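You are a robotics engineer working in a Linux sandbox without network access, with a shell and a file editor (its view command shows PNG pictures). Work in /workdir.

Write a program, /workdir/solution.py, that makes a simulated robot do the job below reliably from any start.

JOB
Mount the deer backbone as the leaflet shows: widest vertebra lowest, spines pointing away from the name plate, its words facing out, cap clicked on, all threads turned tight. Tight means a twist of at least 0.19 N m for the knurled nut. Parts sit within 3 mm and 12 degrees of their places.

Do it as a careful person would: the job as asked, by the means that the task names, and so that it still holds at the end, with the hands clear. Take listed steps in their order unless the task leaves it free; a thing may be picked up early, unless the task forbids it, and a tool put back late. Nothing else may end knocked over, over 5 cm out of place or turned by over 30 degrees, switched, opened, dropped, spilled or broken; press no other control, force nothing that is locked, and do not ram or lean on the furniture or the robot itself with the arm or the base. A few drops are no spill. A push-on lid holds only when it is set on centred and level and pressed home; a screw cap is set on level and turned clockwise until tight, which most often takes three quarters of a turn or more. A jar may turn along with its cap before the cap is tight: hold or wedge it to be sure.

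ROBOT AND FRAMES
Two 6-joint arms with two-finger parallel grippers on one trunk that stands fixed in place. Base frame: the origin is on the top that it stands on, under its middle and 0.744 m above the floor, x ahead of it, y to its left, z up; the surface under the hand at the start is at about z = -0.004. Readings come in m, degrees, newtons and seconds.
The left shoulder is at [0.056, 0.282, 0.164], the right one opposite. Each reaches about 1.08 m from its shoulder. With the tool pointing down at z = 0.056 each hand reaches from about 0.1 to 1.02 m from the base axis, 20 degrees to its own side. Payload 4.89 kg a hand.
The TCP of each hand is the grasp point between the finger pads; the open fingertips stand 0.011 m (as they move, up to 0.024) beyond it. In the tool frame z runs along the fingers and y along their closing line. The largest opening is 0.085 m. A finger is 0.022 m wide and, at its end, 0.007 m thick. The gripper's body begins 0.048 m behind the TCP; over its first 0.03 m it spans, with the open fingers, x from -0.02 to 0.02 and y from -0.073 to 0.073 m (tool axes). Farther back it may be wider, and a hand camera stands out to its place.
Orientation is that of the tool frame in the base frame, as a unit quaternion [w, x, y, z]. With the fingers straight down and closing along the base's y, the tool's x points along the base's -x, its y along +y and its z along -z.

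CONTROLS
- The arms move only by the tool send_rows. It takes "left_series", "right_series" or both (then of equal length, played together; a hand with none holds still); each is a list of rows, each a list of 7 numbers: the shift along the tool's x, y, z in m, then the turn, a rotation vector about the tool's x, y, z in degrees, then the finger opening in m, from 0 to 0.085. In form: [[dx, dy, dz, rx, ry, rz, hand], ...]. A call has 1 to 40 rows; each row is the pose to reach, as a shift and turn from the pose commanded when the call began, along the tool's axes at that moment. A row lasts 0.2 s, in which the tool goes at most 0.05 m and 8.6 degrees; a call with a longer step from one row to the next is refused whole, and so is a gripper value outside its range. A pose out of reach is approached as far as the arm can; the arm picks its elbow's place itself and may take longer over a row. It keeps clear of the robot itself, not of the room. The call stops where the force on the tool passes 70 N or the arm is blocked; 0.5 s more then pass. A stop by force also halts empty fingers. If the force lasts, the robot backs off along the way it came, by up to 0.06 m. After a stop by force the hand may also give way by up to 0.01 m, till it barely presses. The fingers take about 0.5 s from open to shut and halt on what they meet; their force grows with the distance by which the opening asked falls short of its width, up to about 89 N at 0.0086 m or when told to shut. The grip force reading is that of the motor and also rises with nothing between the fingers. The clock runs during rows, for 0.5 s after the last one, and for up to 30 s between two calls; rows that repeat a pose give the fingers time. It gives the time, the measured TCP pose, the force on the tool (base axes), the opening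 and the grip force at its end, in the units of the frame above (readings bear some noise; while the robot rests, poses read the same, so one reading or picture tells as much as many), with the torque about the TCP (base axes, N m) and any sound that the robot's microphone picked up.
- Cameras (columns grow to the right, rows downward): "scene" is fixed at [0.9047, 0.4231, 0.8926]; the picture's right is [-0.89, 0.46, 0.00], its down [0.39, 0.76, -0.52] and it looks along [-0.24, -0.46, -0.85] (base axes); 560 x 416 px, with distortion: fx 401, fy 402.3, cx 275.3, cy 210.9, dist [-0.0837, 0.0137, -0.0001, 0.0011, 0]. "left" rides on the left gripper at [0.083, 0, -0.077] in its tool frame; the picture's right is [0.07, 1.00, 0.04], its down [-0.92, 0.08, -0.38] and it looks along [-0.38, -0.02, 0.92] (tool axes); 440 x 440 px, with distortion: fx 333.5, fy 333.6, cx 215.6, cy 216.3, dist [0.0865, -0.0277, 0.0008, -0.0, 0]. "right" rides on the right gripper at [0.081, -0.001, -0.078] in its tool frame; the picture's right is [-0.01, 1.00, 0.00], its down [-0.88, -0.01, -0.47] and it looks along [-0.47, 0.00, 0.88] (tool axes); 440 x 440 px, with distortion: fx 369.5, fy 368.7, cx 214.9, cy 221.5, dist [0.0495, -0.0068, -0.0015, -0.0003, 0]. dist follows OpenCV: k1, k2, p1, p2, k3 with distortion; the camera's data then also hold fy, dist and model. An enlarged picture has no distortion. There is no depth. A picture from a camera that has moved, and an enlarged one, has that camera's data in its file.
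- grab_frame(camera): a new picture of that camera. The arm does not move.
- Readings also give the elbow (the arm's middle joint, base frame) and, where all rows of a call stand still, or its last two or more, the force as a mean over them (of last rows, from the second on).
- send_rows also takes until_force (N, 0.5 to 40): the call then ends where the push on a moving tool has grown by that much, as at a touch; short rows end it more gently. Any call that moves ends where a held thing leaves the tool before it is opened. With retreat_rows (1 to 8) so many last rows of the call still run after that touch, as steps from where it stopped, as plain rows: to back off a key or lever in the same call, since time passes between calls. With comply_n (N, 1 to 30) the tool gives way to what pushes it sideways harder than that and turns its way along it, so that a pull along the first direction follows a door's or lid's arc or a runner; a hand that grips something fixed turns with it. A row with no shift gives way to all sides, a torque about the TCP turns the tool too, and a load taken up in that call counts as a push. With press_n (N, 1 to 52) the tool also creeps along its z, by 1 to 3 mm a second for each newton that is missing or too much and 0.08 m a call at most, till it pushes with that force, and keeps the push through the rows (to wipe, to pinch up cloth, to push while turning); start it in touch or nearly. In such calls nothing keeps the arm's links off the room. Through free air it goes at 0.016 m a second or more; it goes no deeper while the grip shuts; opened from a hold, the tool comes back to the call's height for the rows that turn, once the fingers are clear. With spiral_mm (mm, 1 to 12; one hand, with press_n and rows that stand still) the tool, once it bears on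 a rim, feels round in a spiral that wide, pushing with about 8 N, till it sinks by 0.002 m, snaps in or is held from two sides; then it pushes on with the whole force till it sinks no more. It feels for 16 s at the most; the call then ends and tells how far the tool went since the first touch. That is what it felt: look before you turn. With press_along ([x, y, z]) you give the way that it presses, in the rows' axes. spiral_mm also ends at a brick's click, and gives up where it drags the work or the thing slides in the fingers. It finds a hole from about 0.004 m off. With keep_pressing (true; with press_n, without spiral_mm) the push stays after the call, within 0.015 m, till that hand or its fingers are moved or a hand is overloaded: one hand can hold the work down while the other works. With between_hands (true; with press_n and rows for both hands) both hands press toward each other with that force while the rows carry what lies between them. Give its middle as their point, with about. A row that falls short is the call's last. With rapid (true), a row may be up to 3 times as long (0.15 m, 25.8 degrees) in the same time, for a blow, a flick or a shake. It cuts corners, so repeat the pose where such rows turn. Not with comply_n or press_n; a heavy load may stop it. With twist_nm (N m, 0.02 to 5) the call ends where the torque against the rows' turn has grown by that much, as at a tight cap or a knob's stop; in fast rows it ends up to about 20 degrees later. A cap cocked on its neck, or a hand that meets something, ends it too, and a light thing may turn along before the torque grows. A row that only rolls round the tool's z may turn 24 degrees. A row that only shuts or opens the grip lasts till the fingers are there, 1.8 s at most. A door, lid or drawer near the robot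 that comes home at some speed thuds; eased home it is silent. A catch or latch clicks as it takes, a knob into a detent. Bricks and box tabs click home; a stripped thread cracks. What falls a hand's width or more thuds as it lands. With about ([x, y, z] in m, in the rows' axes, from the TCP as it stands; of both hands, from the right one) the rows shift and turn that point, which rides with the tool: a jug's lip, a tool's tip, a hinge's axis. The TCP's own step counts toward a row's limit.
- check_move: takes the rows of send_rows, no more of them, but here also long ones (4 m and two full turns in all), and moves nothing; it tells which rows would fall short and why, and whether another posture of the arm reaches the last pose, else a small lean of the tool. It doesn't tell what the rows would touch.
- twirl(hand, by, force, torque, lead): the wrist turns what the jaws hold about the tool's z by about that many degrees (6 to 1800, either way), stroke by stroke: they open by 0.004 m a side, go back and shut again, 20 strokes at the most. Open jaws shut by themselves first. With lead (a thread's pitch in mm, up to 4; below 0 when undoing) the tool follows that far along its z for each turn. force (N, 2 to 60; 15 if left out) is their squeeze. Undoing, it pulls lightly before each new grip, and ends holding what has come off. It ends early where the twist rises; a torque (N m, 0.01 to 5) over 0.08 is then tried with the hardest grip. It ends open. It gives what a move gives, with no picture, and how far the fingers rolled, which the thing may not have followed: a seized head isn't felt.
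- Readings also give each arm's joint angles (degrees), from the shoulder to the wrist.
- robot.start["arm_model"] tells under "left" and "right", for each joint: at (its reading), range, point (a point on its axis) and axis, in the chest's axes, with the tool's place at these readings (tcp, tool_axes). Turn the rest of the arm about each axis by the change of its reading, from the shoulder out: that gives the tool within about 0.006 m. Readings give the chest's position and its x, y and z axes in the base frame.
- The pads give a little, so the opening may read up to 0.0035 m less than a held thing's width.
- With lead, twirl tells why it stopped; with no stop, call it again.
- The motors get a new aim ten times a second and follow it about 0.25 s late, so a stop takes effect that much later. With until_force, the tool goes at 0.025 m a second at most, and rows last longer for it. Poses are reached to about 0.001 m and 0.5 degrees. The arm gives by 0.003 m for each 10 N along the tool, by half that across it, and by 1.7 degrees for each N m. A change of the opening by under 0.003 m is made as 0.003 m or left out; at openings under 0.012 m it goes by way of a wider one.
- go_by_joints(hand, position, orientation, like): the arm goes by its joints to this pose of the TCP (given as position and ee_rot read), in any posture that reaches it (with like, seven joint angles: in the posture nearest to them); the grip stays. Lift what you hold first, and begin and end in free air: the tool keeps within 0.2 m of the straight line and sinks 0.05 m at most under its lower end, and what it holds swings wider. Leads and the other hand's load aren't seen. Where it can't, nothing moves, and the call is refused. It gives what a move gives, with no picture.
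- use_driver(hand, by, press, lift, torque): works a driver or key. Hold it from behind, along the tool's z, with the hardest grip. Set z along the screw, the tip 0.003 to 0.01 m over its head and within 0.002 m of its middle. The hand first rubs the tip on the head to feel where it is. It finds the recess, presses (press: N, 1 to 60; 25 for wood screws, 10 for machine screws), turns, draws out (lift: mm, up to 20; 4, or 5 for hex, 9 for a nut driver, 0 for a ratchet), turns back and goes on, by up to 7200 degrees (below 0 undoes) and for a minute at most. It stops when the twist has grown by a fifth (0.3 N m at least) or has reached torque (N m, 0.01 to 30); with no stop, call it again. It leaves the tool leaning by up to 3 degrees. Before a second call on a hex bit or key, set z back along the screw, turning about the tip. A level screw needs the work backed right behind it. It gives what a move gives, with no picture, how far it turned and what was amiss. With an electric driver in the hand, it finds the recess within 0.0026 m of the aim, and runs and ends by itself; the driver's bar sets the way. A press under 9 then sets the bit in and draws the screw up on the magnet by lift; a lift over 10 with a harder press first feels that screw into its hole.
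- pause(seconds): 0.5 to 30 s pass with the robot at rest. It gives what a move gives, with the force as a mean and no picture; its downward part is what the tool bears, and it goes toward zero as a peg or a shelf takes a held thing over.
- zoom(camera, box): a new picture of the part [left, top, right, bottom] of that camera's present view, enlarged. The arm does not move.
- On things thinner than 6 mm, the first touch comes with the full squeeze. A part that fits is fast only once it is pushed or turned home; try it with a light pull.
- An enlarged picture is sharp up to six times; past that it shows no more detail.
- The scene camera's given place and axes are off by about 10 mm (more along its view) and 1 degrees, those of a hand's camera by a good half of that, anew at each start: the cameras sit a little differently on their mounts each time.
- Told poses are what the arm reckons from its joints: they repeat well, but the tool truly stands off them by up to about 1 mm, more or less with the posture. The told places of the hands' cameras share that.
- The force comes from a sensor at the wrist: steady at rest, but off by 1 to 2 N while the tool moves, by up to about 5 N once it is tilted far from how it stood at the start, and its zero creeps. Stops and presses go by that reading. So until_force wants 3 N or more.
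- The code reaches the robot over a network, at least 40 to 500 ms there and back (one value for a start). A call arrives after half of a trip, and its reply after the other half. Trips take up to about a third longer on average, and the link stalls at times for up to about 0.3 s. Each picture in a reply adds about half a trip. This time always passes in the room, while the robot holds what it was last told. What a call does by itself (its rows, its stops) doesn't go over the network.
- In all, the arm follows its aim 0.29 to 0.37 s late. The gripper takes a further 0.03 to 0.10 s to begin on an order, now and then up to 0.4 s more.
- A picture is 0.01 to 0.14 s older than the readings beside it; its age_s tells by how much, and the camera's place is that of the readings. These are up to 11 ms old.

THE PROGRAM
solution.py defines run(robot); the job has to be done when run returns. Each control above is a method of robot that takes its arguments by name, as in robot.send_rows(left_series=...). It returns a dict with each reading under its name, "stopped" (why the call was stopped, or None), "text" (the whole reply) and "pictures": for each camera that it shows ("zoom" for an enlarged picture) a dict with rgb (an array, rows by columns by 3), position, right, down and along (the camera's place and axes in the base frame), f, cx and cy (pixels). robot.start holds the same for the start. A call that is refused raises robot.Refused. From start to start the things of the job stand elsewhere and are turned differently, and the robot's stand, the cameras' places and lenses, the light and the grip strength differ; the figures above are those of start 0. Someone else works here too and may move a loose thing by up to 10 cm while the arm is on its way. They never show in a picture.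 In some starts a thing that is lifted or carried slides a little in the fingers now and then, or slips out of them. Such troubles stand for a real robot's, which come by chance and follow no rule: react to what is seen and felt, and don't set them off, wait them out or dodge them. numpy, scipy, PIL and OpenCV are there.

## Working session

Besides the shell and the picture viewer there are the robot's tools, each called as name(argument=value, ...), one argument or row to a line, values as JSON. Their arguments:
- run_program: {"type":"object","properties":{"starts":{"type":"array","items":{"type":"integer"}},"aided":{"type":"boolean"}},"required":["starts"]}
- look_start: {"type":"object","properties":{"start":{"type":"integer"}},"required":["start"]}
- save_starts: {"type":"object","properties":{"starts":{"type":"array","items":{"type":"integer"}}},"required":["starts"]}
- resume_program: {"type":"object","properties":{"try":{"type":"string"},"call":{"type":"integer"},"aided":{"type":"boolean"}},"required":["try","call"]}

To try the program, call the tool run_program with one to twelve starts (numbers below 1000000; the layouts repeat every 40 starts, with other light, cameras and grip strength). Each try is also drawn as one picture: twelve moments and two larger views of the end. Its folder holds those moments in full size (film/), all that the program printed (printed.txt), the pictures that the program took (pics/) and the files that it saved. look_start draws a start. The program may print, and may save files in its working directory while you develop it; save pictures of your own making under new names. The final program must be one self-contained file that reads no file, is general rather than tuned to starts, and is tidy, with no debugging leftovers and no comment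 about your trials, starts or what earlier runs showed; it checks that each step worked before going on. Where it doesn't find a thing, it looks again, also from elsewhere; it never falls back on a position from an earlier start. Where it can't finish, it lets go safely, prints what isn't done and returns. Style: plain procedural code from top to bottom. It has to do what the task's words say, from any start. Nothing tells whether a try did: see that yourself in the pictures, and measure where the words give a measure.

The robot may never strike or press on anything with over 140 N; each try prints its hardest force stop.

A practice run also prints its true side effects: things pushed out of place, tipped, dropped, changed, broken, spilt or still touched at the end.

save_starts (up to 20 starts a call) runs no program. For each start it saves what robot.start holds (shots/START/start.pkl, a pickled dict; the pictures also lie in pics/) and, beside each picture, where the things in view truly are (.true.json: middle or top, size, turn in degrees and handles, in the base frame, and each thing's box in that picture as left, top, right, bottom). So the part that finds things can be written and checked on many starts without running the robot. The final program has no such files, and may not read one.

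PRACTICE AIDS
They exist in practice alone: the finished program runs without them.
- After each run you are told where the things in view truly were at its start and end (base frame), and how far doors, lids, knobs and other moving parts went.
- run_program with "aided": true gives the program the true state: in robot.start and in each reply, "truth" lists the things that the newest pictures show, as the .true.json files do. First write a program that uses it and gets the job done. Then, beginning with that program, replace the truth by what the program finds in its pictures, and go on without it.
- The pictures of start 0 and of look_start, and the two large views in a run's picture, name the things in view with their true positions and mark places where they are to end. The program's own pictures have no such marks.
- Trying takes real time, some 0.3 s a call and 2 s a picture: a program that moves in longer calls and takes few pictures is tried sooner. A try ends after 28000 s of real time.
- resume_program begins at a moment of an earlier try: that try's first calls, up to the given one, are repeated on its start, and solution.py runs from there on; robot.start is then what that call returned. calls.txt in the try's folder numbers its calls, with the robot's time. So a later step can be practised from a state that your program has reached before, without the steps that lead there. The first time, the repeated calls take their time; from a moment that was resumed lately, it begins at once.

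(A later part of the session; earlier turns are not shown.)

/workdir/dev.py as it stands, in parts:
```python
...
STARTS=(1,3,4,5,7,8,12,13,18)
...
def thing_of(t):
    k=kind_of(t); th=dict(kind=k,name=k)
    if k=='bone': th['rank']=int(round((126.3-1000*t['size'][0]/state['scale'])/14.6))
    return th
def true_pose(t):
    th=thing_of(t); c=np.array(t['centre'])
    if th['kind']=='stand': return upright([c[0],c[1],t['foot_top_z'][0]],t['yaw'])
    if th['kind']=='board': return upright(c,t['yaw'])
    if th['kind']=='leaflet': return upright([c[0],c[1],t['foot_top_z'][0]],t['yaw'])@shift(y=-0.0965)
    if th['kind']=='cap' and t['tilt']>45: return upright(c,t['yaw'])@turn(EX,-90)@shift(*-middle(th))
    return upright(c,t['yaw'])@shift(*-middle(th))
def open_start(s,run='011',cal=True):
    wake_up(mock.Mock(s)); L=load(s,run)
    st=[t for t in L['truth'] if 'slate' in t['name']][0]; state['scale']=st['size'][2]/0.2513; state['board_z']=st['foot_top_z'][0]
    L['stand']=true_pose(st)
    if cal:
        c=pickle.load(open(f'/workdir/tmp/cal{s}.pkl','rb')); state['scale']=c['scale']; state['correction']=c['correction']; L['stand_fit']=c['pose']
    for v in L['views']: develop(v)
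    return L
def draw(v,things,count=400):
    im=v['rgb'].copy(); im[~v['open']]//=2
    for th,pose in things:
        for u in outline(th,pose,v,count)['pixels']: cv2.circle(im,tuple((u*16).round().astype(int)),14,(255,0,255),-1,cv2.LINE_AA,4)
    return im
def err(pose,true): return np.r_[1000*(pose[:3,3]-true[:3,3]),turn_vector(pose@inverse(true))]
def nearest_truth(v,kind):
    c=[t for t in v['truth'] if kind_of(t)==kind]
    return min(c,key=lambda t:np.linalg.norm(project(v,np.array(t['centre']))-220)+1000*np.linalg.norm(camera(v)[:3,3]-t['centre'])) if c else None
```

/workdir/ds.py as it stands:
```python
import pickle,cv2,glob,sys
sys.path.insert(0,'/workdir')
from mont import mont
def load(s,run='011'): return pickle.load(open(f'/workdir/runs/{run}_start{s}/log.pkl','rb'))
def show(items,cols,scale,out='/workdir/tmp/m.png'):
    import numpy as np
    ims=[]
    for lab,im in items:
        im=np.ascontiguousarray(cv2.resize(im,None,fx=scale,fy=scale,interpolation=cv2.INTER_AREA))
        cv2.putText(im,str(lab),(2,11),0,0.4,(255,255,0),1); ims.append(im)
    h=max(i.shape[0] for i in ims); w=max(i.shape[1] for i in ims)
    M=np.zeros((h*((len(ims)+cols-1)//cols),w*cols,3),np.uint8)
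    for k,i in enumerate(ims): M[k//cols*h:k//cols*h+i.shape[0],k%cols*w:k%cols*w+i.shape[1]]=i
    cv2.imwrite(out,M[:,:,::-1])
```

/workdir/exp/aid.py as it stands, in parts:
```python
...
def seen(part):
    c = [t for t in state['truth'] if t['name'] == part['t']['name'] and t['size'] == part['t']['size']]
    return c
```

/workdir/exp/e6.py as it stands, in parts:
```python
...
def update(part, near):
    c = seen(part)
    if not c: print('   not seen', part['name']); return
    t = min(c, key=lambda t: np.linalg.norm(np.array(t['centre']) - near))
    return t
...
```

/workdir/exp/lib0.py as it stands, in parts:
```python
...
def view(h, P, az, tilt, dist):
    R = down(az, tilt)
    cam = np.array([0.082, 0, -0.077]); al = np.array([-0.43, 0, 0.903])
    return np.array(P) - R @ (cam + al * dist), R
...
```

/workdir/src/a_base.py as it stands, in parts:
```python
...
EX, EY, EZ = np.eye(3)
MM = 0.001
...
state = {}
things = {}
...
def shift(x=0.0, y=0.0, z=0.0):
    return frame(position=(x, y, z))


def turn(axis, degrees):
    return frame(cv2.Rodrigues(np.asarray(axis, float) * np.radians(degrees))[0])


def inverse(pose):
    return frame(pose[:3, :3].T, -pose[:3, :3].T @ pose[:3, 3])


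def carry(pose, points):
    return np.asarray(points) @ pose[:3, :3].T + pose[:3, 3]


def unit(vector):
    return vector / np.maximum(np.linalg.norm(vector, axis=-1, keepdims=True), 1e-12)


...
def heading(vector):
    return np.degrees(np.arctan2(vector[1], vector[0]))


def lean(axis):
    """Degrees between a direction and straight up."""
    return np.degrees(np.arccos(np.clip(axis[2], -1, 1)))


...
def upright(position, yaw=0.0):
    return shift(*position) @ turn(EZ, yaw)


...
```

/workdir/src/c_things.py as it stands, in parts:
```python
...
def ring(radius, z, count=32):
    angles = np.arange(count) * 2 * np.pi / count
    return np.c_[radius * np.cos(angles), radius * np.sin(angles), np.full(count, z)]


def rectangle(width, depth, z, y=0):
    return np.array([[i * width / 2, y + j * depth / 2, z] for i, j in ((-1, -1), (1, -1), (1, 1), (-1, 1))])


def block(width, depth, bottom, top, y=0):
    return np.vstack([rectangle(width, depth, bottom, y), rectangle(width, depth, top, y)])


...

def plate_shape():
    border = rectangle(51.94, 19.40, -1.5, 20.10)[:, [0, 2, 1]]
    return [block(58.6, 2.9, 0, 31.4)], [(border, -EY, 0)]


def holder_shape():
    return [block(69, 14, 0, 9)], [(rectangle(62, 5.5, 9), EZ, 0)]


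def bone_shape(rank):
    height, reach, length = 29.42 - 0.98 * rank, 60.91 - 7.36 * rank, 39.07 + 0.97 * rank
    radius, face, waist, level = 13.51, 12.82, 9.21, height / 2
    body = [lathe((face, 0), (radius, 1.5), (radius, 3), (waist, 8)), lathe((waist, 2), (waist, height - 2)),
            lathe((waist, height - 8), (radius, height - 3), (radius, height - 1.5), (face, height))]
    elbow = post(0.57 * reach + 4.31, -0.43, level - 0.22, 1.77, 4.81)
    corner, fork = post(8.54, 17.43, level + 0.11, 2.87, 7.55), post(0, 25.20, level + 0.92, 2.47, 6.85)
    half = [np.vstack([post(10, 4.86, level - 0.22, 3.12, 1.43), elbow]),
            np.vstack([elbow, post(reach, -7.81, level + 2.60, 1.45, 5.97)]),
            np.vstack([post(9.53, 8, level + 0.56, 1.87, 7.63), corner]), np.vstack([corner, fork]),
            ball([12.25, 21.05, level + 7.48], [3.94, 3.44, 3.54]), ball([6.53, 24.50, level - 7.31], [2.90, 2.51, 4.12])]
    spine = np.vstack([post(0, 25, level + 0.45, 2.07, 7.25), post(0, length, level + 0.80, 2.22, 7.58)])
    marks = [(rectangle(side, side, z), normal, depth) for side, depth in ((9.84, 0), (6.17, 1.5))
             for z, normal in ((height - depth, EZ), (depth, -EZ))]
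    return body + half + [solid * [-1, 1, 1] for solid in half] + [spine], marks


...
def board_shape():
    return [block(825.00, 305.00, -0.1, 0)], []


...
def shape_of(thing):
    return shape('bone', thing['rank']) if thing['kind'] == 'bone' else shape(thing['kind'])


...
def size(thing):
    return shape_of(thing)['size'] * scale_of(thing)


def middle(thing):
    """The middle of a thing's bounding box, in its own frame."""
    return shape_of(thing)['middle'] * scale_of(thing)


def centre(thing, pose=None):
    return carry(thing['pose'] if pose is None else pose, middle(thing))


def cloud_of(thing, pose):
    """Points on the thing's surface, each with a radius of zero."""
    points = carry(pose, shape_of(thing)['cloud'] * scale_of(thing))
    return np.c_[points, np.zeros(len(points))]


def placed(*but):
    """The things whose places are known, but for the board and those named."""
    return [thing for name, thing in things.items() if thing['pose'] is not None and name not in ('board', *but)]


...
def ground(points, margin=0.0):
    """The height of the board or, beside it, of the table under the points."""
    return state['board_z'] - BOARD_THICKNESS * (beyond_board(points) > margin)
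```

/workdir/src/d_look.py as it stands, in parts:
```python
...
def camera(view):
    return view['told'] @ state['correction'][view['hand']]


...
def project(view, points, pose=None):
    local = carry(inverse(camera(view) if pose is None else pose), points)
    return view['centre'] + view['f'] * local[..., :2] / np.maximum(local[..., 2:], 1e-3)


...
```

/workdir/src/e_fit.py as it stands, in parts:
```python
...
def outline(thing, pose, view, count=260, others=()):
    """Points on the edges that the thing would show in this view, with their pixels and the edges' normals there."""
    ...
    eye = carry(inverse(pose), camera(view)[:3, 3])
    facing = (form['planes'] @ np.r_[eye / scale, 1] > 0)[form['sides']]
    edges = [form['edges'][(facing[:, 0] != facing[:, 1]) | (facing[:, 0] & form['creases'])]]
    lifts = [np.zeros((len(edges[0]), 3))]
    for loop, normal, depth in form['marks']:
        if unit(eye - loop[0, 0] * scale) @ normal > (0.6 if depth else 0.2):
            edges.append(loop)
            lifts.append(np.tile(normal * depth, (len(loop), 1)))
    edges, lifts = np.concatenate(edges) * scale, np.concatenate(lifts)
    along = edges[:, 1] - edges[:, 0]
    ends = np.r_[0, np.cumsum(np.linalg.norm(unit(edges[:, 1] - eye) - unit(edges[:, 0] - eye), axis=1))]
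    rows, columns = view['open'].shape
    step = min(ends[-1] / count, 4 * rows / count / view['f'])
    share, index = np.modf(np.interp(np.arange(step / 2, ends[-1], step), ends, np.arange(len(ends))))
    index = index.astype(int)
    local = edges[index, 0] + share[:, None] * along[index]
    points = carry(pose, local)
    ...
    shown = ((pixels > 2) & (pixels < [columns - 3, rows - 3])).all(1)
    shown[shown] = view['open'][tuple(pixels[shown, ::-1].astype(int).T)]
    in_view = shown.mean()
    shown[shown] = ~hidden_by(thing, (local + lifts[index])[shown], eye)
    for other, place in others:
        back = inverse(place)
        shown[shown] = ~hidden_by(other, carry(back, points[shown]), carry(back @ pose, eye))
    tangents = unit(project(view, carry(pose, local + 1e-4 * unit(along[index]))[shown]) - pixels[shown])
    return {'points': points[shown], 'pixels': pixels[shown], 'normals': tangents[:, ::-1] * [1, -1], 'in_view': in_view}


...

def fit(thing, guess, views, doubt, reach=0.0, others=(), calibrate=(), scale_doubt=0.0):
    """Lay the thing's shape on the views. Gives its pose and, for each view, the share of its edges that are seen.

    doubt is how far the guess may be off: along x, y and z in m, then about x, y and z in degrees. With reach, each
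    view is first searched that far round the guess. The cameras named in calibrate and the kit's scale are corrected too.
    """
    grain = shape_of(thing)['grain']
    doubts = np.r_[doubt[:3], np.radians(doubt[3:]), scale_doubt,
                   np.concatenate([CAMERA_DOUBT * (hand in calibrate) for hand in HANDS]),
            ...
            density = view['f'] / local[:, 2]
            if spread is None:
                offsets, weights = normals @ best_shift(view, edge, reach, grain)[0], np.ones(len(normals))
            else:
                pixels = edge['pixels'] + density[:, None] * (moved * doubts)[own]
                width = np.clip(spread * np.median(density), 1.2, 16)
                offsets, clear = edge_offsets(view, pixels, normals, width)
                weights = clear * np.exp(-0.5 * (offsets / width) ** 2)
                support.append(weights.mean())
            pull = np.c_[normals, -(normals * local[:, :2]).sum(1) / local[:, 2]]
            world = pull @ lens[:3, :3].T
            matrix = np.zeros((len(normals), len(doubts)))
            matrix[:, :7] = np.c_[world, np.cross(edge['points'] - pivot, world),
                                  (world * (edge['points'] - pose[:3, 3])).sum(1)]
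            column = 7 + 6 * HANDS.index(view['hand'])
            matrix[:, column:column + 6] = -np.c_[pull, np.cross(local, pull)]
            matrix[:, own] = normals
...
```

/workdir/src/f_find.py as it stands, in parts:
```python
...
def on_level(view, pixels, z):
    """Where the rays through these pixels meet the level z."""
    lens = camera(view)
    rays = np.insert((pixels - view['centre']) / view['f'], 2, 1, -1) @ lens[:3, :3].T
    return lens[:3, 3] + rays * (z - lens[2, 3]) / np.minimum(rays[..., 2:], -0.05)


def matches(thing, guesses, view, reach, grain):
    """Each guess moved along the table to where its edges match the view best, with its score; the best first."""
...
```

View /workdir/tmp/m.png

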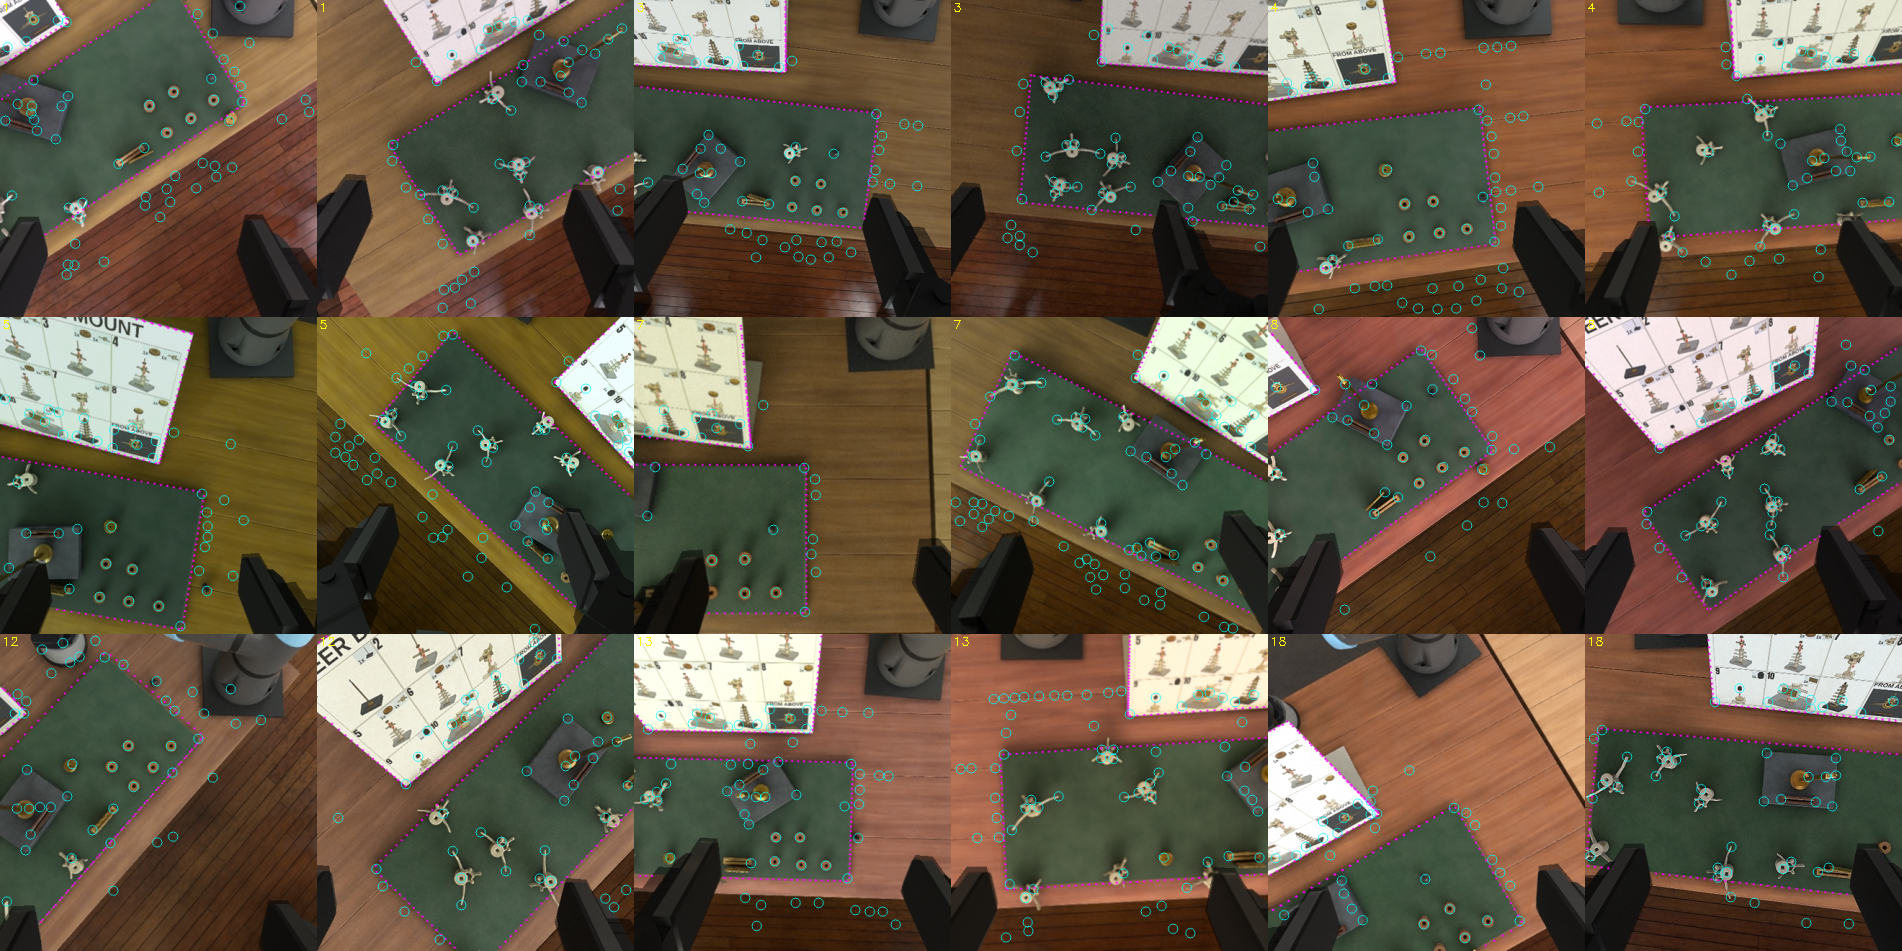

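```bash
cd /workdir && sed -i 's/block(825.00, 305.00, -0.1, 0)/block(823.5, 303.7, -0.1, 0)/' src/c_things.py && python - <<'E'
s=open('/workdir/src/e_fit.py').read()
s=s.replace("support.append(weights.mean())","support.append(backing(edge, weights))")
s=s.replace('''def fit(thing''','''def backing(edge, weights):
    """How well an outline is seen, from 0 to 1. Its worst side and its worst direction count for half."""
    offsets = edge['pixels'] - edge['pixels'].mean(0)
    main = np.linalg.eigh(edge['normals'].T @ edge['normals'])[1]
    groups = [*(offsets @ main > 0).T, np.abs(edge['normals'] @ main[:, 0]) > 0.7]
    return (weights.mean() + min(weights[side].mean() for group in groups for side in (group, ~group) if side.sum() > 4)) / 2


def fit(thing''')
open('/workdir/src/e_fit.py','w').write(s)
E
cat >> src/f_find.py <<'E'
# The ways in which each kind may rest: turned about its x and then about its y by so many degrees.
RESTS = {'stand': [(0, 0)], 'holder': [(0, 0)], 'disc': [(0, 0), (20, 0)], 'cap': [(90, 0), (70, 0), (110, 0), (0, 0)],
         'nut': [(0, 0), (18, 0), (36, 0), (54, 0), (72, 0), (90, 0)], 'plate': [(0, 0), (90, 0), (-90, 0)],
         'bone': [(0, 0), (90, 0), (-90, 40), (-90, -40)]}
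ROUND = ('disc', 'nut', 'cap')
SEEN = 0.5


def resting_poses(thing, view, pixel):
    """Every way in which the thing may rest where the view shows this pixel."""
    kind, poses = thing['kind'], []
    step = {'stand': 4, 'holder': 6, 'plate': 6, 'bone': 10, 'cap': 15}.get(kind, 30)
    for about_x, about_y in RESTS[kind]:
        rest = turn(EY, about_y) @ turn(EX, about_x) @ shift(*-middle(thing))
        rise = -cloud_of(thing, rest)[:, 2].min()
        point = on_level(view, pixel, state['board_z'] + min(rise, 0.03))
        point[2] = ground(point) + rise + 0.005 * (kind == 'disc')
        poses += [upright(point, yaw) @ rest for yaw in range(0, 360 if about_x or kind not in ROUND else 1, step)]
    return poses


def neighbours(thing, point):
    """The things that may hide this one at this point, with their poses."""
    return [(other, other['pose']) for other in placed('leaflet')
            if other is not thing and np.linalg.norm((centre(other) - point)[:2]) < 0.06 + max(size(other)[:2]) / 2]


def settle(thing, guess, views, reach=0.0):
    """Fit a thing that rests on the table. It is taken to be level unless a lean fits clearly better."""
    others, spin = neighbours(thing, centre(thing, guess)), 8
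    flat = thing['kind'] in ('stand', 'holder', 'plate')
    pose, support = fit(thing, guess, views, (0.01, 0.01, 0.001 if flat else 0.005, *[0 if flat else 9] * 2, spin), reach, others)
    if 0 < lean(pose[:3, 2]) < 14:
        level = upright(centre(thing, pose), heading(pose[:3, 0])) @ shift(*-middle(thing))
        level, level_support = fit(thing, level, views, (0.003, 0.003, 0.003, 0, 0, spin), 0.0, others)
        if lean(pose[:3, 2]) < 3 or level_support.mean() > support.mean() - 0.03:
            pose, support = level, level_support
    return pose, support


def recognise(candidates, view, pixel, reach):
    """Which of the candidates the view shows near this pixel: the thing, its pose and how well it is seen."""
    found = []
    for kind in {thing['kind'] for thing in candidates}:
        alike = [thing for thing in candidates if thing['kind'] == kind]
        model = alike[len(alike) // 2] if kind == 'bone' else alike[0]
        for score, guess in matches(model, resting_poses(model, view, pixel), view, reach, 2.2 * shape_of(model)['grain'])[:3]:
            pose, support = settle(model, guess, [view], 0.003)
            thing = model
            if kind == 'bone':
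                ranks = [dict(model, rank=rank) for rank in range(6)]
                fits = [settle(bone, pose @ shift(z=size(model)[2] - size(bone)[2]), [view]) for bone in ranks]
                rank = int(np.argmax([support[0] for _, support in fits]))
                (pose, support), thing = fits[rank], dict(ranks[rank], all=[f[1][0] for f in fits])
            found.append((thing, pose, support[0], score))
    return sorted(found, key=lambda entry: -entry[2])


E
cat > tmp/t2.py <<'E'
exec(open('/workdir/dev.py').read())
it=[]
for s in STARTS:
    L=open_start(s)
    B,F=pickle.load(open(f'tmp/bl{s}.pkl','rb')); things.update(board=dict(kind='board',pose=B))
    C=[dict(kind=k) for k in ('stand','disc','nut','cap','plate','holder')]+[dict(kind='bone',rank=r) for r in range(6)]
    for v in L['views']:
        if v['tag']=='stand_top' and v['hand']=='left' or v['tag']=='top' and v['name'] not in('disc1','plate') or v['tag']=='back':
            t0=time.time(); R=recognise(C,v,v['centre']*0+220,0.025); k=v['name'].rstrip('0123456789') or 'stand'; t=nearest_truth(v,k)
            best={}
            for r in R: best.setdefault(r[0]['kind'],r)
            r=best[k]
            print(s,v['name'],' '.join(f"{kk[:3]} {b[2]:.2f}/{b[3]:.2f}" for kk,b in list(best.items())[:3]),t and (1000*(centre(r[0],r[1])-t['centre'])).round(0),t and (t['tilt'],round(lean(r[1][:3,2]))),np.array(r[0].get('all',[])),round(time.time()-t0,1))
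E
OMP_NUM_THREADS=1 OPENBLAS_NUM_THREADS=1 python tmp/t2.py
```

```text
1  sta 0.74/0.49 cap 0.54/0.43 nut 0.33/0.44 [-0.  0.  1.] (0, 0) [] 1.7
1 bone0 pla 0.31/0.61 cap 0.30/0.40 bon 0.27/0.32 [18. 13.  3.] (0, 0) [0.25 0.25 0.27 0.26 0.26 0.27] 1.7
1 disc0 dis 0.92/0.76 nut 0.33/0.64 bon 0.18/0.21 [1. 0. 1.] (0, 0) [] 2.7
1 bone3 bon 0.73/0.55 nut 0.59/0.59 cap 0.34/0.44 [-1. -1.  0.] (0, 0) [0.44 0.49 0.53 0.73 0.59 0.56] 2.8
1 bone5 bon 0.67/0.36 nut 0.34/0.47 cap 0.25/0.42 [ 0. -0. -0.] (0, 0) [0.32 0.3  0.33 0.3  0.28 0.67] 3.5
1 nut nut 0.65/0.51 dis 0.25/0.34 bon 0.23/0.19 [ 0.  1. -0.] (16, 16) [] 4.4
1 plate pla 0.67/0.62 cap 0.43/0.46 hol 0.39/0.54 [ 0. -0. -0.] (0, 0) [] 2.1
3  sta 0.80/0.59 nut 0.34/0.46 cap 0.27/0.42 [-1.  0. -0.] (0, 0) [] 1.1
3 bone0 bon 0.68/0.52 nut 0.56/0.63 pla 0.36/0.67 [ 0. -0.  0.] (0, 0) [0.68 0.6  0.54 0.49 0.48 0.45] 1.7
3 disc0 dis 0.93/0.78 nut 0.35/0.65 bon 0.27/0.22 [-0. -0. -0.] (0, 0) [] 2.3
3 bone3 bon 0.71/0.52 nut 0.52/0.65 cap 0.36/0.44 [-1. -1.  1.] (0, 0) [0.43 0.43 0.49 0.71 0.54 0.54] 1.8
3 bone5 bon 0.68/0.37 nut 0.47/0.62 cap 0.32/0.44 [ 0. -1. -0.] (0, 0) [0.25 0.26 0.28 0.28 0.29 0.68] 2.1
3 nut nut 0.70/0.40 dis 0.31/0.33 pla 0.27/0.18 [ 0.  0. -0.] (0, 0) [] 3.0
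3 cap cap 0.78/0.42 nut 0.20/0.28 bon 0.18/0.11 [-1.  0. -0.] (90, 90) [] 1.9
3 plate hol 0.52/0.71 cap 0.38/0.49 nut 0.31/0.68 [ 19. -15.  -3.] (0, 0) [] 1.7
4  sta 0.78/0.44 cap 0.49/0.46 pla 0.44/0.58 [-0. -1.  0.] (0, 0) [] 1.1
4 bone0 bon 0.71/0.50 nut 0.64/0.62 dis 0.45/0.44 [-0. -1.  1.] (0, 0) [0.71 0.61 0.55 0.51 0.5  0.54] 1.6
4 disc0 dis 0.91/0.75 nut 0.37/0.65 pla 0.36/0.17 [-1.  0.  0.] (0, 0) [] 2.5
4 bone3 bon 0.68/0.52 nut 0.56/0.70 cap 0.39/0.43 [-0. -1.  0.] (10, 10) [0.4  0.4  0.45 0.68 0.51 0.42] 1.9
4 bone5 bon 0.72/0.36 nut 0.57/0.65 dis 0.37/0.54 [ 0. -0. -0.] (0, 0) [0.41 0.43 0.43 0.46 0.51 0.72] 2.1
4 nut nut 0.70/0.64 dis 0.28/0.40 bon 0.27/0.22 [ 0. -0.  0.] (0, 0) [] 2.8
4 cap cap 0.76/0.33 nut 0.19/0.37 pla 0.16/0.44 [ 0. -1. -0.] (90, 91) [] 2.1
4 plate hol 0.49/0.56 pla 0.41/0.64 nut 0.39/0.47 [-0. -0. -1.] (0, 0) [] 1.8
5  sta 0.79/0.52 cap 0.53/0.46 nut 0.36/0.48 [-0. -1.  0.] (0, 0) [] 1.2
5 bone0 bon 0.72/0.50 nut 0.67/0.62 dis 0.52/0.49 [-0. -0.  0.] (0, 0) [0.72 0.59 0.51 0.51 0.52 0.54] 1.7
5 disc0 dis 0.92/0.73 nut 0.34/0.60 bon 0.23/0.19 [ 0. -1.  0.] (0, 0) [] 2.3
5 bone3 bon 0.75/0.47 nut 0.57/0.65 cap 0.45/0.43 [ 0. -1. -1.] (0, 0) [0.42 0.45 0.51 0.75 0.58 0.55] 2.0
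5 bone5 bon 0.75/0.40 nut 0.57/0.64 dis 0.41/0.58 [-1. -1. -1.] (0, 0) [0.44 0.45 0.45 0.48 0.57 0.75] 2.1
5 nut nut 0.68/0.69 dis 0.31/0.44 cap 0.23/0.34 [-1. -0. -0.] (0, 0) [] 2.9
5 cap cap 0.83/0.53 pla 0.35/0.31 nut 0.18/0.22 [-0. -0.  0.] (90, 91) [] 2.1
7  sta 0.70/0.55 cap 0.56/0.49 nut 0.49/0.49 [1. 0. 1.] (0, 0) [] 1.1
7 bone0 bon 0.69/0.51 nut 0.57/0.65 dis 0.44/0.48 [-0.  1.  0.] (0, 0) [0.69 0.58 0.54 0.52 0.51 0.52] 1.8
7 disc0 dis 0.90/0.78 nut 0.39/0.61 bon 0.17/0.21 [ 1. -0.  2.] (0, 0) [] 1.9
7 bone3 bon 0.72/0.47 nut 0.47/0.64 dis 0.44/0.51 [-0.  1. -0.] (0, 0) [0.44 0.46 0.5  0.72 0.59 0.56] 2.0
7 bone5 bon 0.73/0.35 nut 0.58/0.65 cap 0.34/0.51 [ 0.  1. -1.] (0, 0) [0.48 0.48 0.48 0.52 0.59 0.73] 2.4
7 nut nut 0.68/0.65 dis 0.23/0.44 bon 0.22/0.22 [0. 1. 1.] (0, 0) [] 2.7
7 cap cap 0.59/0.36 nut 0.16/0.24 bon 0.12/0.12 [ 1.  1. -0.] (90, 89) [] 1.9
8  sta 0.78/0.46 pla 0.37/0.56 nut 0.30/0.45 [0. 0. 1.] (0, 0) [] 1.0
8 bone0 bon 0.76/0.52 nut 0.61/0.67 dis 0.49/0.55 [-1. -0.  1.] (0, 0) [0.76 0.62 0.5  0.51 0.52 0.54] 1.6
8 disc0 dis 0.94/0.77 pla 0.39/0.17 nut 0.38/0.67 [-1.  0.  3.] (0, 0) [] 2.8
8 bone3 bon 0.75/0.40 nut 0.56/0.70 cap 0.40/0.48 [-0.  1. -0.] (0, 0) [0.3  0.31 0.5  0.75 0.34 0.31] 1.8
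8 bone5 bon 0.74/0.42 nut 0.57/0.64 cap 0.34/0.48 [-0.  0.  1.] (0, 0) [0.43 0.45 0.46 0.48 0.57 0.74] 2.1
8 nut nut 0.74/0.53 dis 0.30/0.38 bon 0.29/0.17 [-0. -0.  2.] (0, 0) [] 2.8
8 cap cap 0.76/0.40 bon 0.13/0.11 dis 0.10/0.18 [-1.  0.  0.] (90, 90) [] 1.7
12  sta 0.74/0.48 cap 0.55/0.46 dis 0.34/0.36 [-1.  1. -1.] (0, 0) [] 1.1
12 bone0 bon 0.72/0.50 nut 0.59/0.63 cap 0.45/0.44 [-1.  0. -1.] (0, 0) [0.72 0.61 0.54 0.5  0.54 0.52] 1.7
12 disc0 dis 0.91/0.74 nut 0.33/0.60 bon 0.17/0.19 [-0.  0. -1.] (0, 0) [] 1.9
12 bone3 bon 0.73/0.58 nut 0.57/0.64 dis 0.38/0.50 [ 0. -0. -1.] (0, 0) [0.41 0.44 0.49 0.73 0.55 0.54] 1.9
12 bone5 bon 0.69/0.33 nut 0.56/0.69 cap 0.31/0.45 [-0.  1. -1.] (0, 0) [0.27 0.27 0.27 0.31 0.31 0.69] 2.2
12 nut nut 0.65/0.64 dis 0.25/0.43 cap 0.20/0.35 [-0.  1. -1.] (0, 0) [] 2.9
12 cap cap 0.82/0.52 pla 0.50/0.23 nut 0.18/0.24 [-1. -1. -1.] (90, 90) [] 1.9
12 plate hol 0.58/0.57 pla 0.39/0.63 cap 0.39/0.46 [-2. -3. -3.] (0, 0) [] 1.6
13  sta 0.79/0.58 cap 0.52/0.49 nut 0.34/0.44 [ 0.  1. -1.] (0, 0) [] 1.0
13 bone0 bon 0.70/0.49 nut 0.55/0.65 cap 0.41/0.43 [1. 0. 1.] (0, 0) [0.7  0.6  0.53 0.51 0.5  0.53] 1.7
13 disc0 dis 0.91/0.78 nut 0.32/0.63 bon 0.26/0.21 [-0.  1. -0.] (0, 0) [] 2.4
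13 bone3 nut 0.50/0.62 bon 0.44/0.51 dis 0.35/0.53 [ 1. -1. -4.] (10, 0) [0.34 0.35 0.37 0.43 0.42 0.44] 1.9
13 bone5 bon 0.67/0.38 nut 0.55/0.62 cap 0.33/0.46 [ 1. -1. -0.] (0, 0) [0.42 0.44 0.44 0.47 0.52 0.67] 2.2
13 nut nut 0.67/0.72 dis 0.34/0.47 bon 0.25/0.24 [-0.  1. -2.] (0, 0) [] 2.7
13 cap cap 0.80/0.47 nut 0.25/0.30 bon 0.23/0.15 [ 0.  0. -1.] (90, 91) [] 2.0
18  sta 0.76/0.51 cap 0.56/0.48 nut 0.31/0.41 [-0.  0. -1.] (0, 0) [] 1.0
18 bone0 bon 0.76/0.45 nut 0.61/0.56 dis 0.43/0.41 [ 0. -1.  0.] (0, 0) [0.76 0.62 0.55 0.53 0.56 0.58] 1.6
18 disc0 dis 0.86/0.71 pla 0.36/0.22 nut 0.30/0.58 [-1. -1. -1.] (0, 0) [] 1.9
18 bone3 bon 0.73/0.52 nut 0.57/0.59 cap 0.35/0.40 [ 1.  1. -0.] (0, 0) [0.42 0.45 0.48 0.73 0.56 0.55] 1.9
18 bone5 bon 0.73/0.32 nut 0.57/0.64 dis 0.37/0.50 [ 0. -0.  0.] (0, 0) [0.44 0.44 0.26 0.27 0.33 0.73] 2.0
18 nut nut 0.72/0.62 cap 0.40/0.52 pla 0.30/0.38 [-1. -0. -1.] (51, 51) [] 1.7
18 cap cap 0.66/0.37 nut 0.18/0.23 bon 0.18/0.10 [ 0.  0. -1.] (90, 89) [] 2.0
```

```bash
cd /workdir && cat > tmp/t3.py <<'E'
exec(open('/workdir/dev.py').read())
it=[]
for s in STARTS:
    L=open_start(s)
    B,F=pickle.load(open(f'tmp/bl{s}.pkl','rb')); things.update(board=dict(kind='board',pose=B))
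    for v in L['views']:
        if v['name']=='plate' and v['tag'] in('hover',):
            t=nearest_truth(v,'plate'); th=thing_of(t)
            if t['tilt']>3: continue
            pose,sup=fit(th,true_pose(t),[v],(.001,.001,.001,0,0,1))
            x,z=np.meshgrid(np.arange(-32,32,1/6),np.arange(34,-2,-1/6)); P=np.dstack([x,0*x-1.5,z])*MM*state['scale']
            it.append((s,cv2.remap(v['rgb'],project(v,carry(pose,P)).astype(np.float32),None,1)))
        if v['name']=='plate' and v['tag'] in('top',):
            r=recognise([dict(kind='holder')],v,np.array([220,220.]),.05)[0]
            x,y=np.meshgrid(np.arange(-38,38,1/5),np.arange(20,-20,-1/5)); P=np.dstack([x,y,0*x+9])*MM*state['scale']
            it.append((f'{s} {r[2]:.2f}',cv2.remap(draw(v,[r[:2]],150),project(v,carry(r[1],P)).astype(np.float32),None,1)))
            print(s,err(inverse(B)@r[1],np.eye(4)))
show(it,4,1)
E
OMP_NUM_THREADS=1 OPENBLAS_NUM_THREADS=1 python tmp/t3.py
```

```text
1 [ 122.88 -108.6    -1.34    0.      0.      0.14]
3 [ 121.82 -108.69   -1.27    0.      0.     -0.07]
4 [ 123.85 -106.33    0.89    0.      0.     -0.02]
5 [ 118.01 -103.38    0.44    0.      0.     -0.08]
7 [ 122.41 -109.65   -0.49   -0.     -0.   -179.8 ]
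8 [ 117.2  -102.85   -1.19    0.      0.     -0.12]
12 [ 110.51 -105.03    0.87    0.      0.    179.91]
13 [ 147.14 -155.48    0.22    0.      0.    178.9 ]
18 [ 130.05 -109.87   -1.66    0.      0.    179.7 ]
```

View /workdir/tmp/m.png

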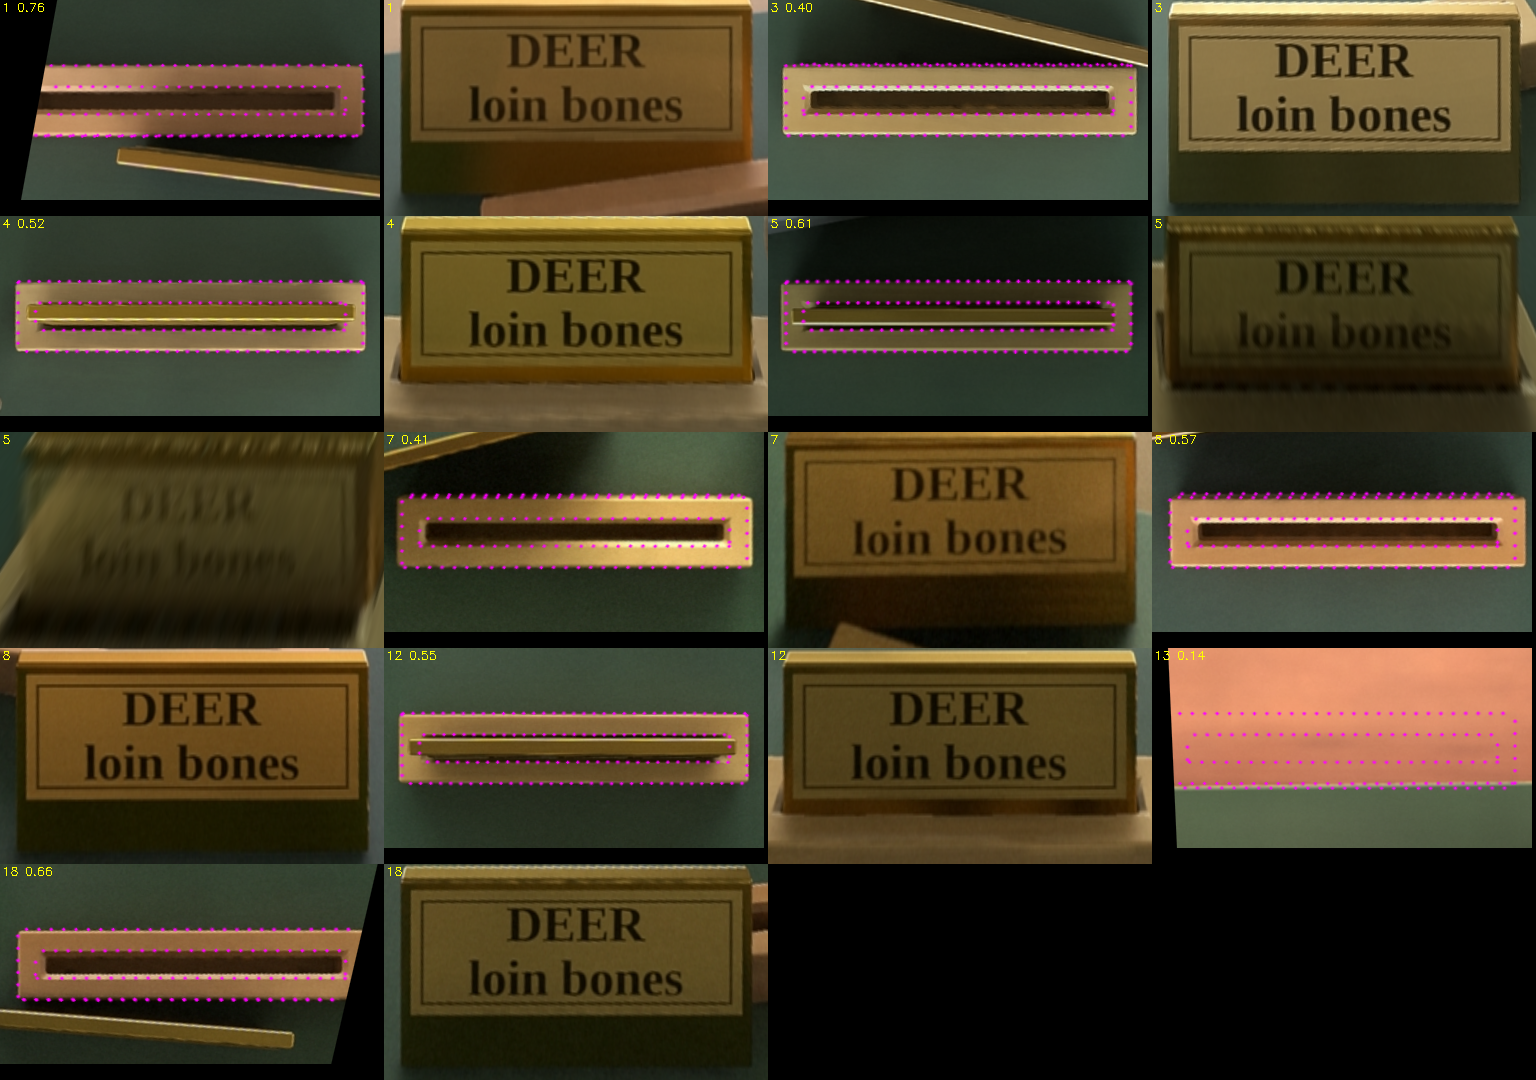

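```bash
cd /workdir && python - <<'E'
s=open('src/c_things.py').read()
a=s.index('def plate_shape'); b=s.index('def bone_shape')
s=s[:a]+'''def plate_shape():
    label = rectangle(55.40, 20.90, -1.5, 19.20)[:, [0, 2, 1]]
    return [block(58.60, 2.90, 0, 31.4)], [(label, -EY, 0)]


def holder_shape():
    return [block(70.7, 13.6, 0, 9)], []


'''+s[b:]
open('src/c_things.py','w').write(s)
s=open('/workdir/src/e_fit.py').read()
s=s.replace("edges, lifts = np.concatenate(edges) * scale, np.concatenate(lifts)","first_mark, edges, lifts = len(edges[0]), np.concatenate(edges) * scale, np.concatenate(lifts)")
s=s.replace("'normals': tangents[:, ::-1] * [1, -1], 'in_view': in_view}","'normals': tangents[:, ::-1] * [1, -1],\n            'marks': index[shown] >= first_mark, 'in_view': in_view}")
s=s.replace("> 0.7]\n","> 0.7, edge['marks']]\n").replace("Its worst side and its worst direction count for half.","The worst of its sides, directions and marks counts for half.")
open('/workdir/src/e_fit.py','w').write(s)
s=open('/workdir/src/f_find.py').read()
a=s.index('def settle')
s=s[:a]+'''def legibility(view, pose):
    """How well the plate's face at this pose shows its two lines of words, from -1 to 1."""
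    if unit(camera(view)[:3, 3] - pose[:3, 3]) @ pose[:3, 1] > -0.2:
        return -1.0
    x, z = np.meshgrid(np.arange(-24, 24, 0.25), np.arange(11.5, 27, 0.25))
    pixels = project(view, carry(pose, np.dstack([x, np.full_like(x, -1.5), z]) * MM * state['scale']))
    face = cv2.remap(view['rgb'], pixels.astype(np.float32), None, cv2.INTER_LINEAR, borderMode=cv2.BORDER_REPLICATE)
    words = (np.abs(x) < 11.4) & (z > 21) | (np.abs(x) < 18) & (np.abs(z - 14.4) < 2.2)
    bands = [(ndimage.gaussian_filter(image, (3, 8)) - ndimage.gaussian_filter(image, 14)).ravel()
             for image in (-np.log(face.sum(2) + 20.0), 1.0 * words)]
    return unit(bands[0]) @ unit(bands[1])


def settle(thing, guess, views, reach=0.0):
    """Fit a thing that rests on the table. It is taken to be level unless a lean fits clearly better."""
    kind, others = thing['kind'], neighbours(thing, centre(thing, guess))
    if kind == 'plate' and lean(guess[:3, 2]) < 45:
        others.append((things['holder'], guess))
    rise, tip = (0.001, 0) if kind in ('stand', 'holder') else (0.002, 2) if kind == 'plate' else (0.005, 9)
    pose, support = fit(thing, guess, views, (0.01, 0.01, rise, tip, tip, 8), reach, others)
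    if tip and lean(pose[:3, 2]) < 14:
        level = upright(centre(thing, pose), heading(pose[:3, 0])) @ shift(*-middle(thing))
        level, level_support = fit(thing, level, views, (0.003, 0.003, rise, 0, 0, 8), 0.0, others)
        if lean(pose[:3, 2]) < 3 or level_support.mean() > support.mean() - 0.03:
            pose, support = level, level_support
    return pose, support


def best_fit(thing, guesses, view, reach, tries):
    """Fit the thing from the likeliest of the guesses: how well it is seen, and its pose."""
    found = []
    for _, guess in matches(thing, guesses, view, reach, 2.2 * shape_of(thing)['grain'])[:tries]:
        pose, support = settle(thing, guess, [view], 0.003)
        if thing['kind'] == 'plate':
            support = (support + 2 * legibility(view, pose)) / 3
        found.append((support[0] * min(1, 1.3 * outline(thing, pose, view)['in_view']), pose))
    return max(found, key=lambda entry: entry[0])


def recognise(kinds, view, pixel, reach):
    """What the view shows near this pixel: how well it is seen, its kind and rank, and its pose."""
    found = []
    for kind in kinds:
        model = {'kind': kind, 'rank': 3}
        score, pose = best_fit(model, resting_poses(model, view, pixel), view, reach, 8 if kind == 'plate' else 3)
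        found.append((score, model, pose))
        if kind == 'bone' and score > 0.2:
            top = pose @ shift(z=size(model)[2])
            leans = [np.eye(4)] + [turn(axis, 9) for axis in ring(1, 0, 8)]
            for rank in range(6):
                bone = {'kind': kind, 'rank': rank}
                score, pose = best_fit(bone, [top @ tipped @ shift(z=-size(bone)[2]) for tipped in leans], view, 0.004, 2)
                found.append((score, bone, pose))
    return sorted(found, key=lambda entry: -entry[0])


'''
open('/workdir/src/f_find.py','w').write(s)
E
export OMP_NUM_THREADS=1 OPENBLAS_NUM_THREADS=1; python opt.py plate 3 0.3 | tail -5
cat > tmp/t2.py <<'E'
exec(open('/workdir/dev.py').read())
it=[]
for s in STARTS:
    L=open_start(s); out=[]; t0=time.process_time()
    B,F=pickle.load(open(f'tmp/bl{s}.pkl','rb')); things.update(board=dict(kind='board',pose=B),holder=dict(kind='holder',pose=None))
    C=('stand','disc','nut','cap','plate','holder','bone')
    for v in L['views']:
        if v['tag']=='stand_top' and v['hand']=='left' or v['tag']=='top' and v['name'] not in('disc1',) or v['name']=='plate' and v['tag'] in('hover','back'):
            R=recognise(C,v,v['centre']*0+220,0.025); k=v['name'].rstrip('0123456789') or 'stand'; t=nearest_truth(v,k)
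            nm=lambda r:r[1]['kind'][:3]+(str(r[1]['rank']) if r[1]['kind']=='bone' else '')
            out.append(f"{v['name']}{v['tag'][0]}: "+' '.join(f"{nm(r)} {r[0]:.2f}" for r in R[:2])+(f" e{1000*np.linalg.norm(centre(R[0][1],R[0][2])-t['centre']):.0f}" if t else ''))
    print(s,' | '.join(out),round(time.process_time()-t0))
E
python tmp/t2.py
```

```text
def plate_shape():
    label = rectangle(55.17, 20.75, -1.5, 19.43)[:, [0, 2, 1]]
    return [block(58.43, 2.96, 0, 31.4)], [(label, -EY, 0)]
sd [0.08 0.05 0.03 0.05 0.02]
pose err mean [ 0.09 -0.19 -0.13 -0.06  0.12 -0.26] sd [0.33 0.37 0.34 0.13 0.21 0.59]
1 s: sta 0.68 cap 0.54 e1 | bone0t: cap 0.30 bon5 0.27 e22 | disc0t: dis 0.90 nut 0.18 e1 | bone3t: bon3 0.72 bon3 0.72 e1 | bone5t: bon5 0.66 bon4 0.52 e0 | nutt: nut 0.65 hol 0.25 e1 | platet: hol 0.91 cap 0.41 e26 | plateh: pla 0.87 hol 0.80 e1 | plateb: cap 0.43 nut 0.35 e14 15
3 s: sta 0.77 nut 0.34 e1 | bone0t: bon0 0.63 nut 0.56 e0 | disc0t: dis 0.92 bon1 0.26 e0 | bone3t: bon3 0.72 bon3 0.71 e1 | bone5t: bon5 0.65 bon4 0.49 e1 | nutt: nut 0.70 bon4 0.23 e1 | capt: cap 0.78 nut 0.20 e1 | platet: hol 0.85 cap 0.41 e22 | plateh: pla 0.86 cap 0.50 e1 | plateb: hol 0.79 cap 0.38 e21 15
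4 s: sta 0.72 cap 0.49 e1 | bone0t: bon0 0.73 nut 0.64 e1 | disc0t: dis 0.89 bon5 0.30 e1 | bone3t: bon3 0.69 nut 0.53 e1 | bone5t: bon5 0.72 bon4 0.52 e1 | nutt: nut 0.70 cap 0.22 e0 | capt: cap 0.76 hol 0.19 e1 | platet: hol 0.76 cap 0.42 e12 | plateh: pla 0.58 cap 0.51 e1 | plateb: hol 0.40 nut 0.39 e12 14
5 s: sta 0.77 cap 0.53 e1 | bone0t: bon0 0.73 nut 0.60 e0 | disc0t: dis 0.90 nut 0.24 e1 | bone3t: bon3 0.75 bon3 0.75 e1 | bone5t: bon5 0.75 bon4 0.57 e1 | nutt: nut 0.68 cap 0.23 e1 | capt: cap 0.83 hol 0.29 e1 | platet: hol 0.84 cap 0.44 e12 | plateh: pla 0.76 cap 0.45 e1 | plateh: hol 0.76 cap 0.41 e13 12
7 s: sta 0.63 cap 0.56 e1 | bone0t: bon0 0.69 bon1 0.57 e1 | disc0t: dis 0.87 nut 0.22 e2 | bone3t: bon3 0.72 bon3 0.72 e1 | bone5t: bon5 0.73 bon4 0.59 e1 | nutt: nut 0.68 hol 0.25 e1 | capt: cap 0.59 nut 0.16 e1 | platet: hol 0.72 nut 0.45 e28 | plateh: pla 0.85 hol 0.79 e1 12
8 s: sta 0.69 nut 0.28 e1 | bone0t: bon0 0.75 bon1 0.59 e1 | disc0t: dis 0.93 cap 0.34 e3 | bone3t: bon3 0.73 bon3 0.73 e1 | bone5t: bon5 0.74 bon4 0.57 e1 | nutt: nut 0.74 hol 0.25 e2 | capt: cap 0.76 dis 0.10 e1 | platet: hol 0.85 cap 0.43 e27 | plateh: pla 0.87 cap 0.55 e1 14
12 s: sta 0.67 cap 0.55 e2 | bone0t: bon0 0.75 bon1 0.62 e1 | disc0t: dis 0.89 nut 0.19 e1 | bone3t: bon3 0.70 bon3 0.70 e1 | bone5t: bon5 0.68 bon4 0.53 e1 | nutt: nut 0.65 cap 0.20 e2 | capt: cap 0.82 bon3 0.18 e2 | platet: hol 0.82 cap 0.42 e12 | plateh: pla 0.86 hol 0.51 e4 | plateb: hol 0.83 cap 0.39 e12 13
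13 s: sta 0.74 cap 0.52 e1 | bone0t: bon0 0.69 bon1 0.60 e1 | disc0t: dis 0.90 bon5 0.25 e1 | bone3t: bon3 0.68 bon4 0.48 e1 | bone5t: bon5 0.68 bon4 0.52 e1 | nutt: nut 0.67 cap 0.20 e2 | capt: cap 0.80 nut 0.25 e1 | platet: hol 0.29 cap 0.27 e12 | plateh: cap 0.32 hol 0.27 e31 | plateh: hol 0.23 cap 0.18 e10 | plateh: cap 0.24 hol 0.19 e21 16
18 s: sta 0.68 cap 0.56 e1 | bone0t: bon0 0.76 bon1 0.62 e1 | disc0t: dis 0.83 nut 0.18 e1 | bone3t: bon3 0.73 bon3 0.73 e1 | bone5t: bon5 0.73 bon4 0.54 e0 | nutt: nut 0.72 cap 0.40 e2 | capt: cap 0.66 nut 0.18 e1 | platet: hol 0.92 nut 0.44 e22 | plateh: pla 0.87 cap 0.42 e2 11
```

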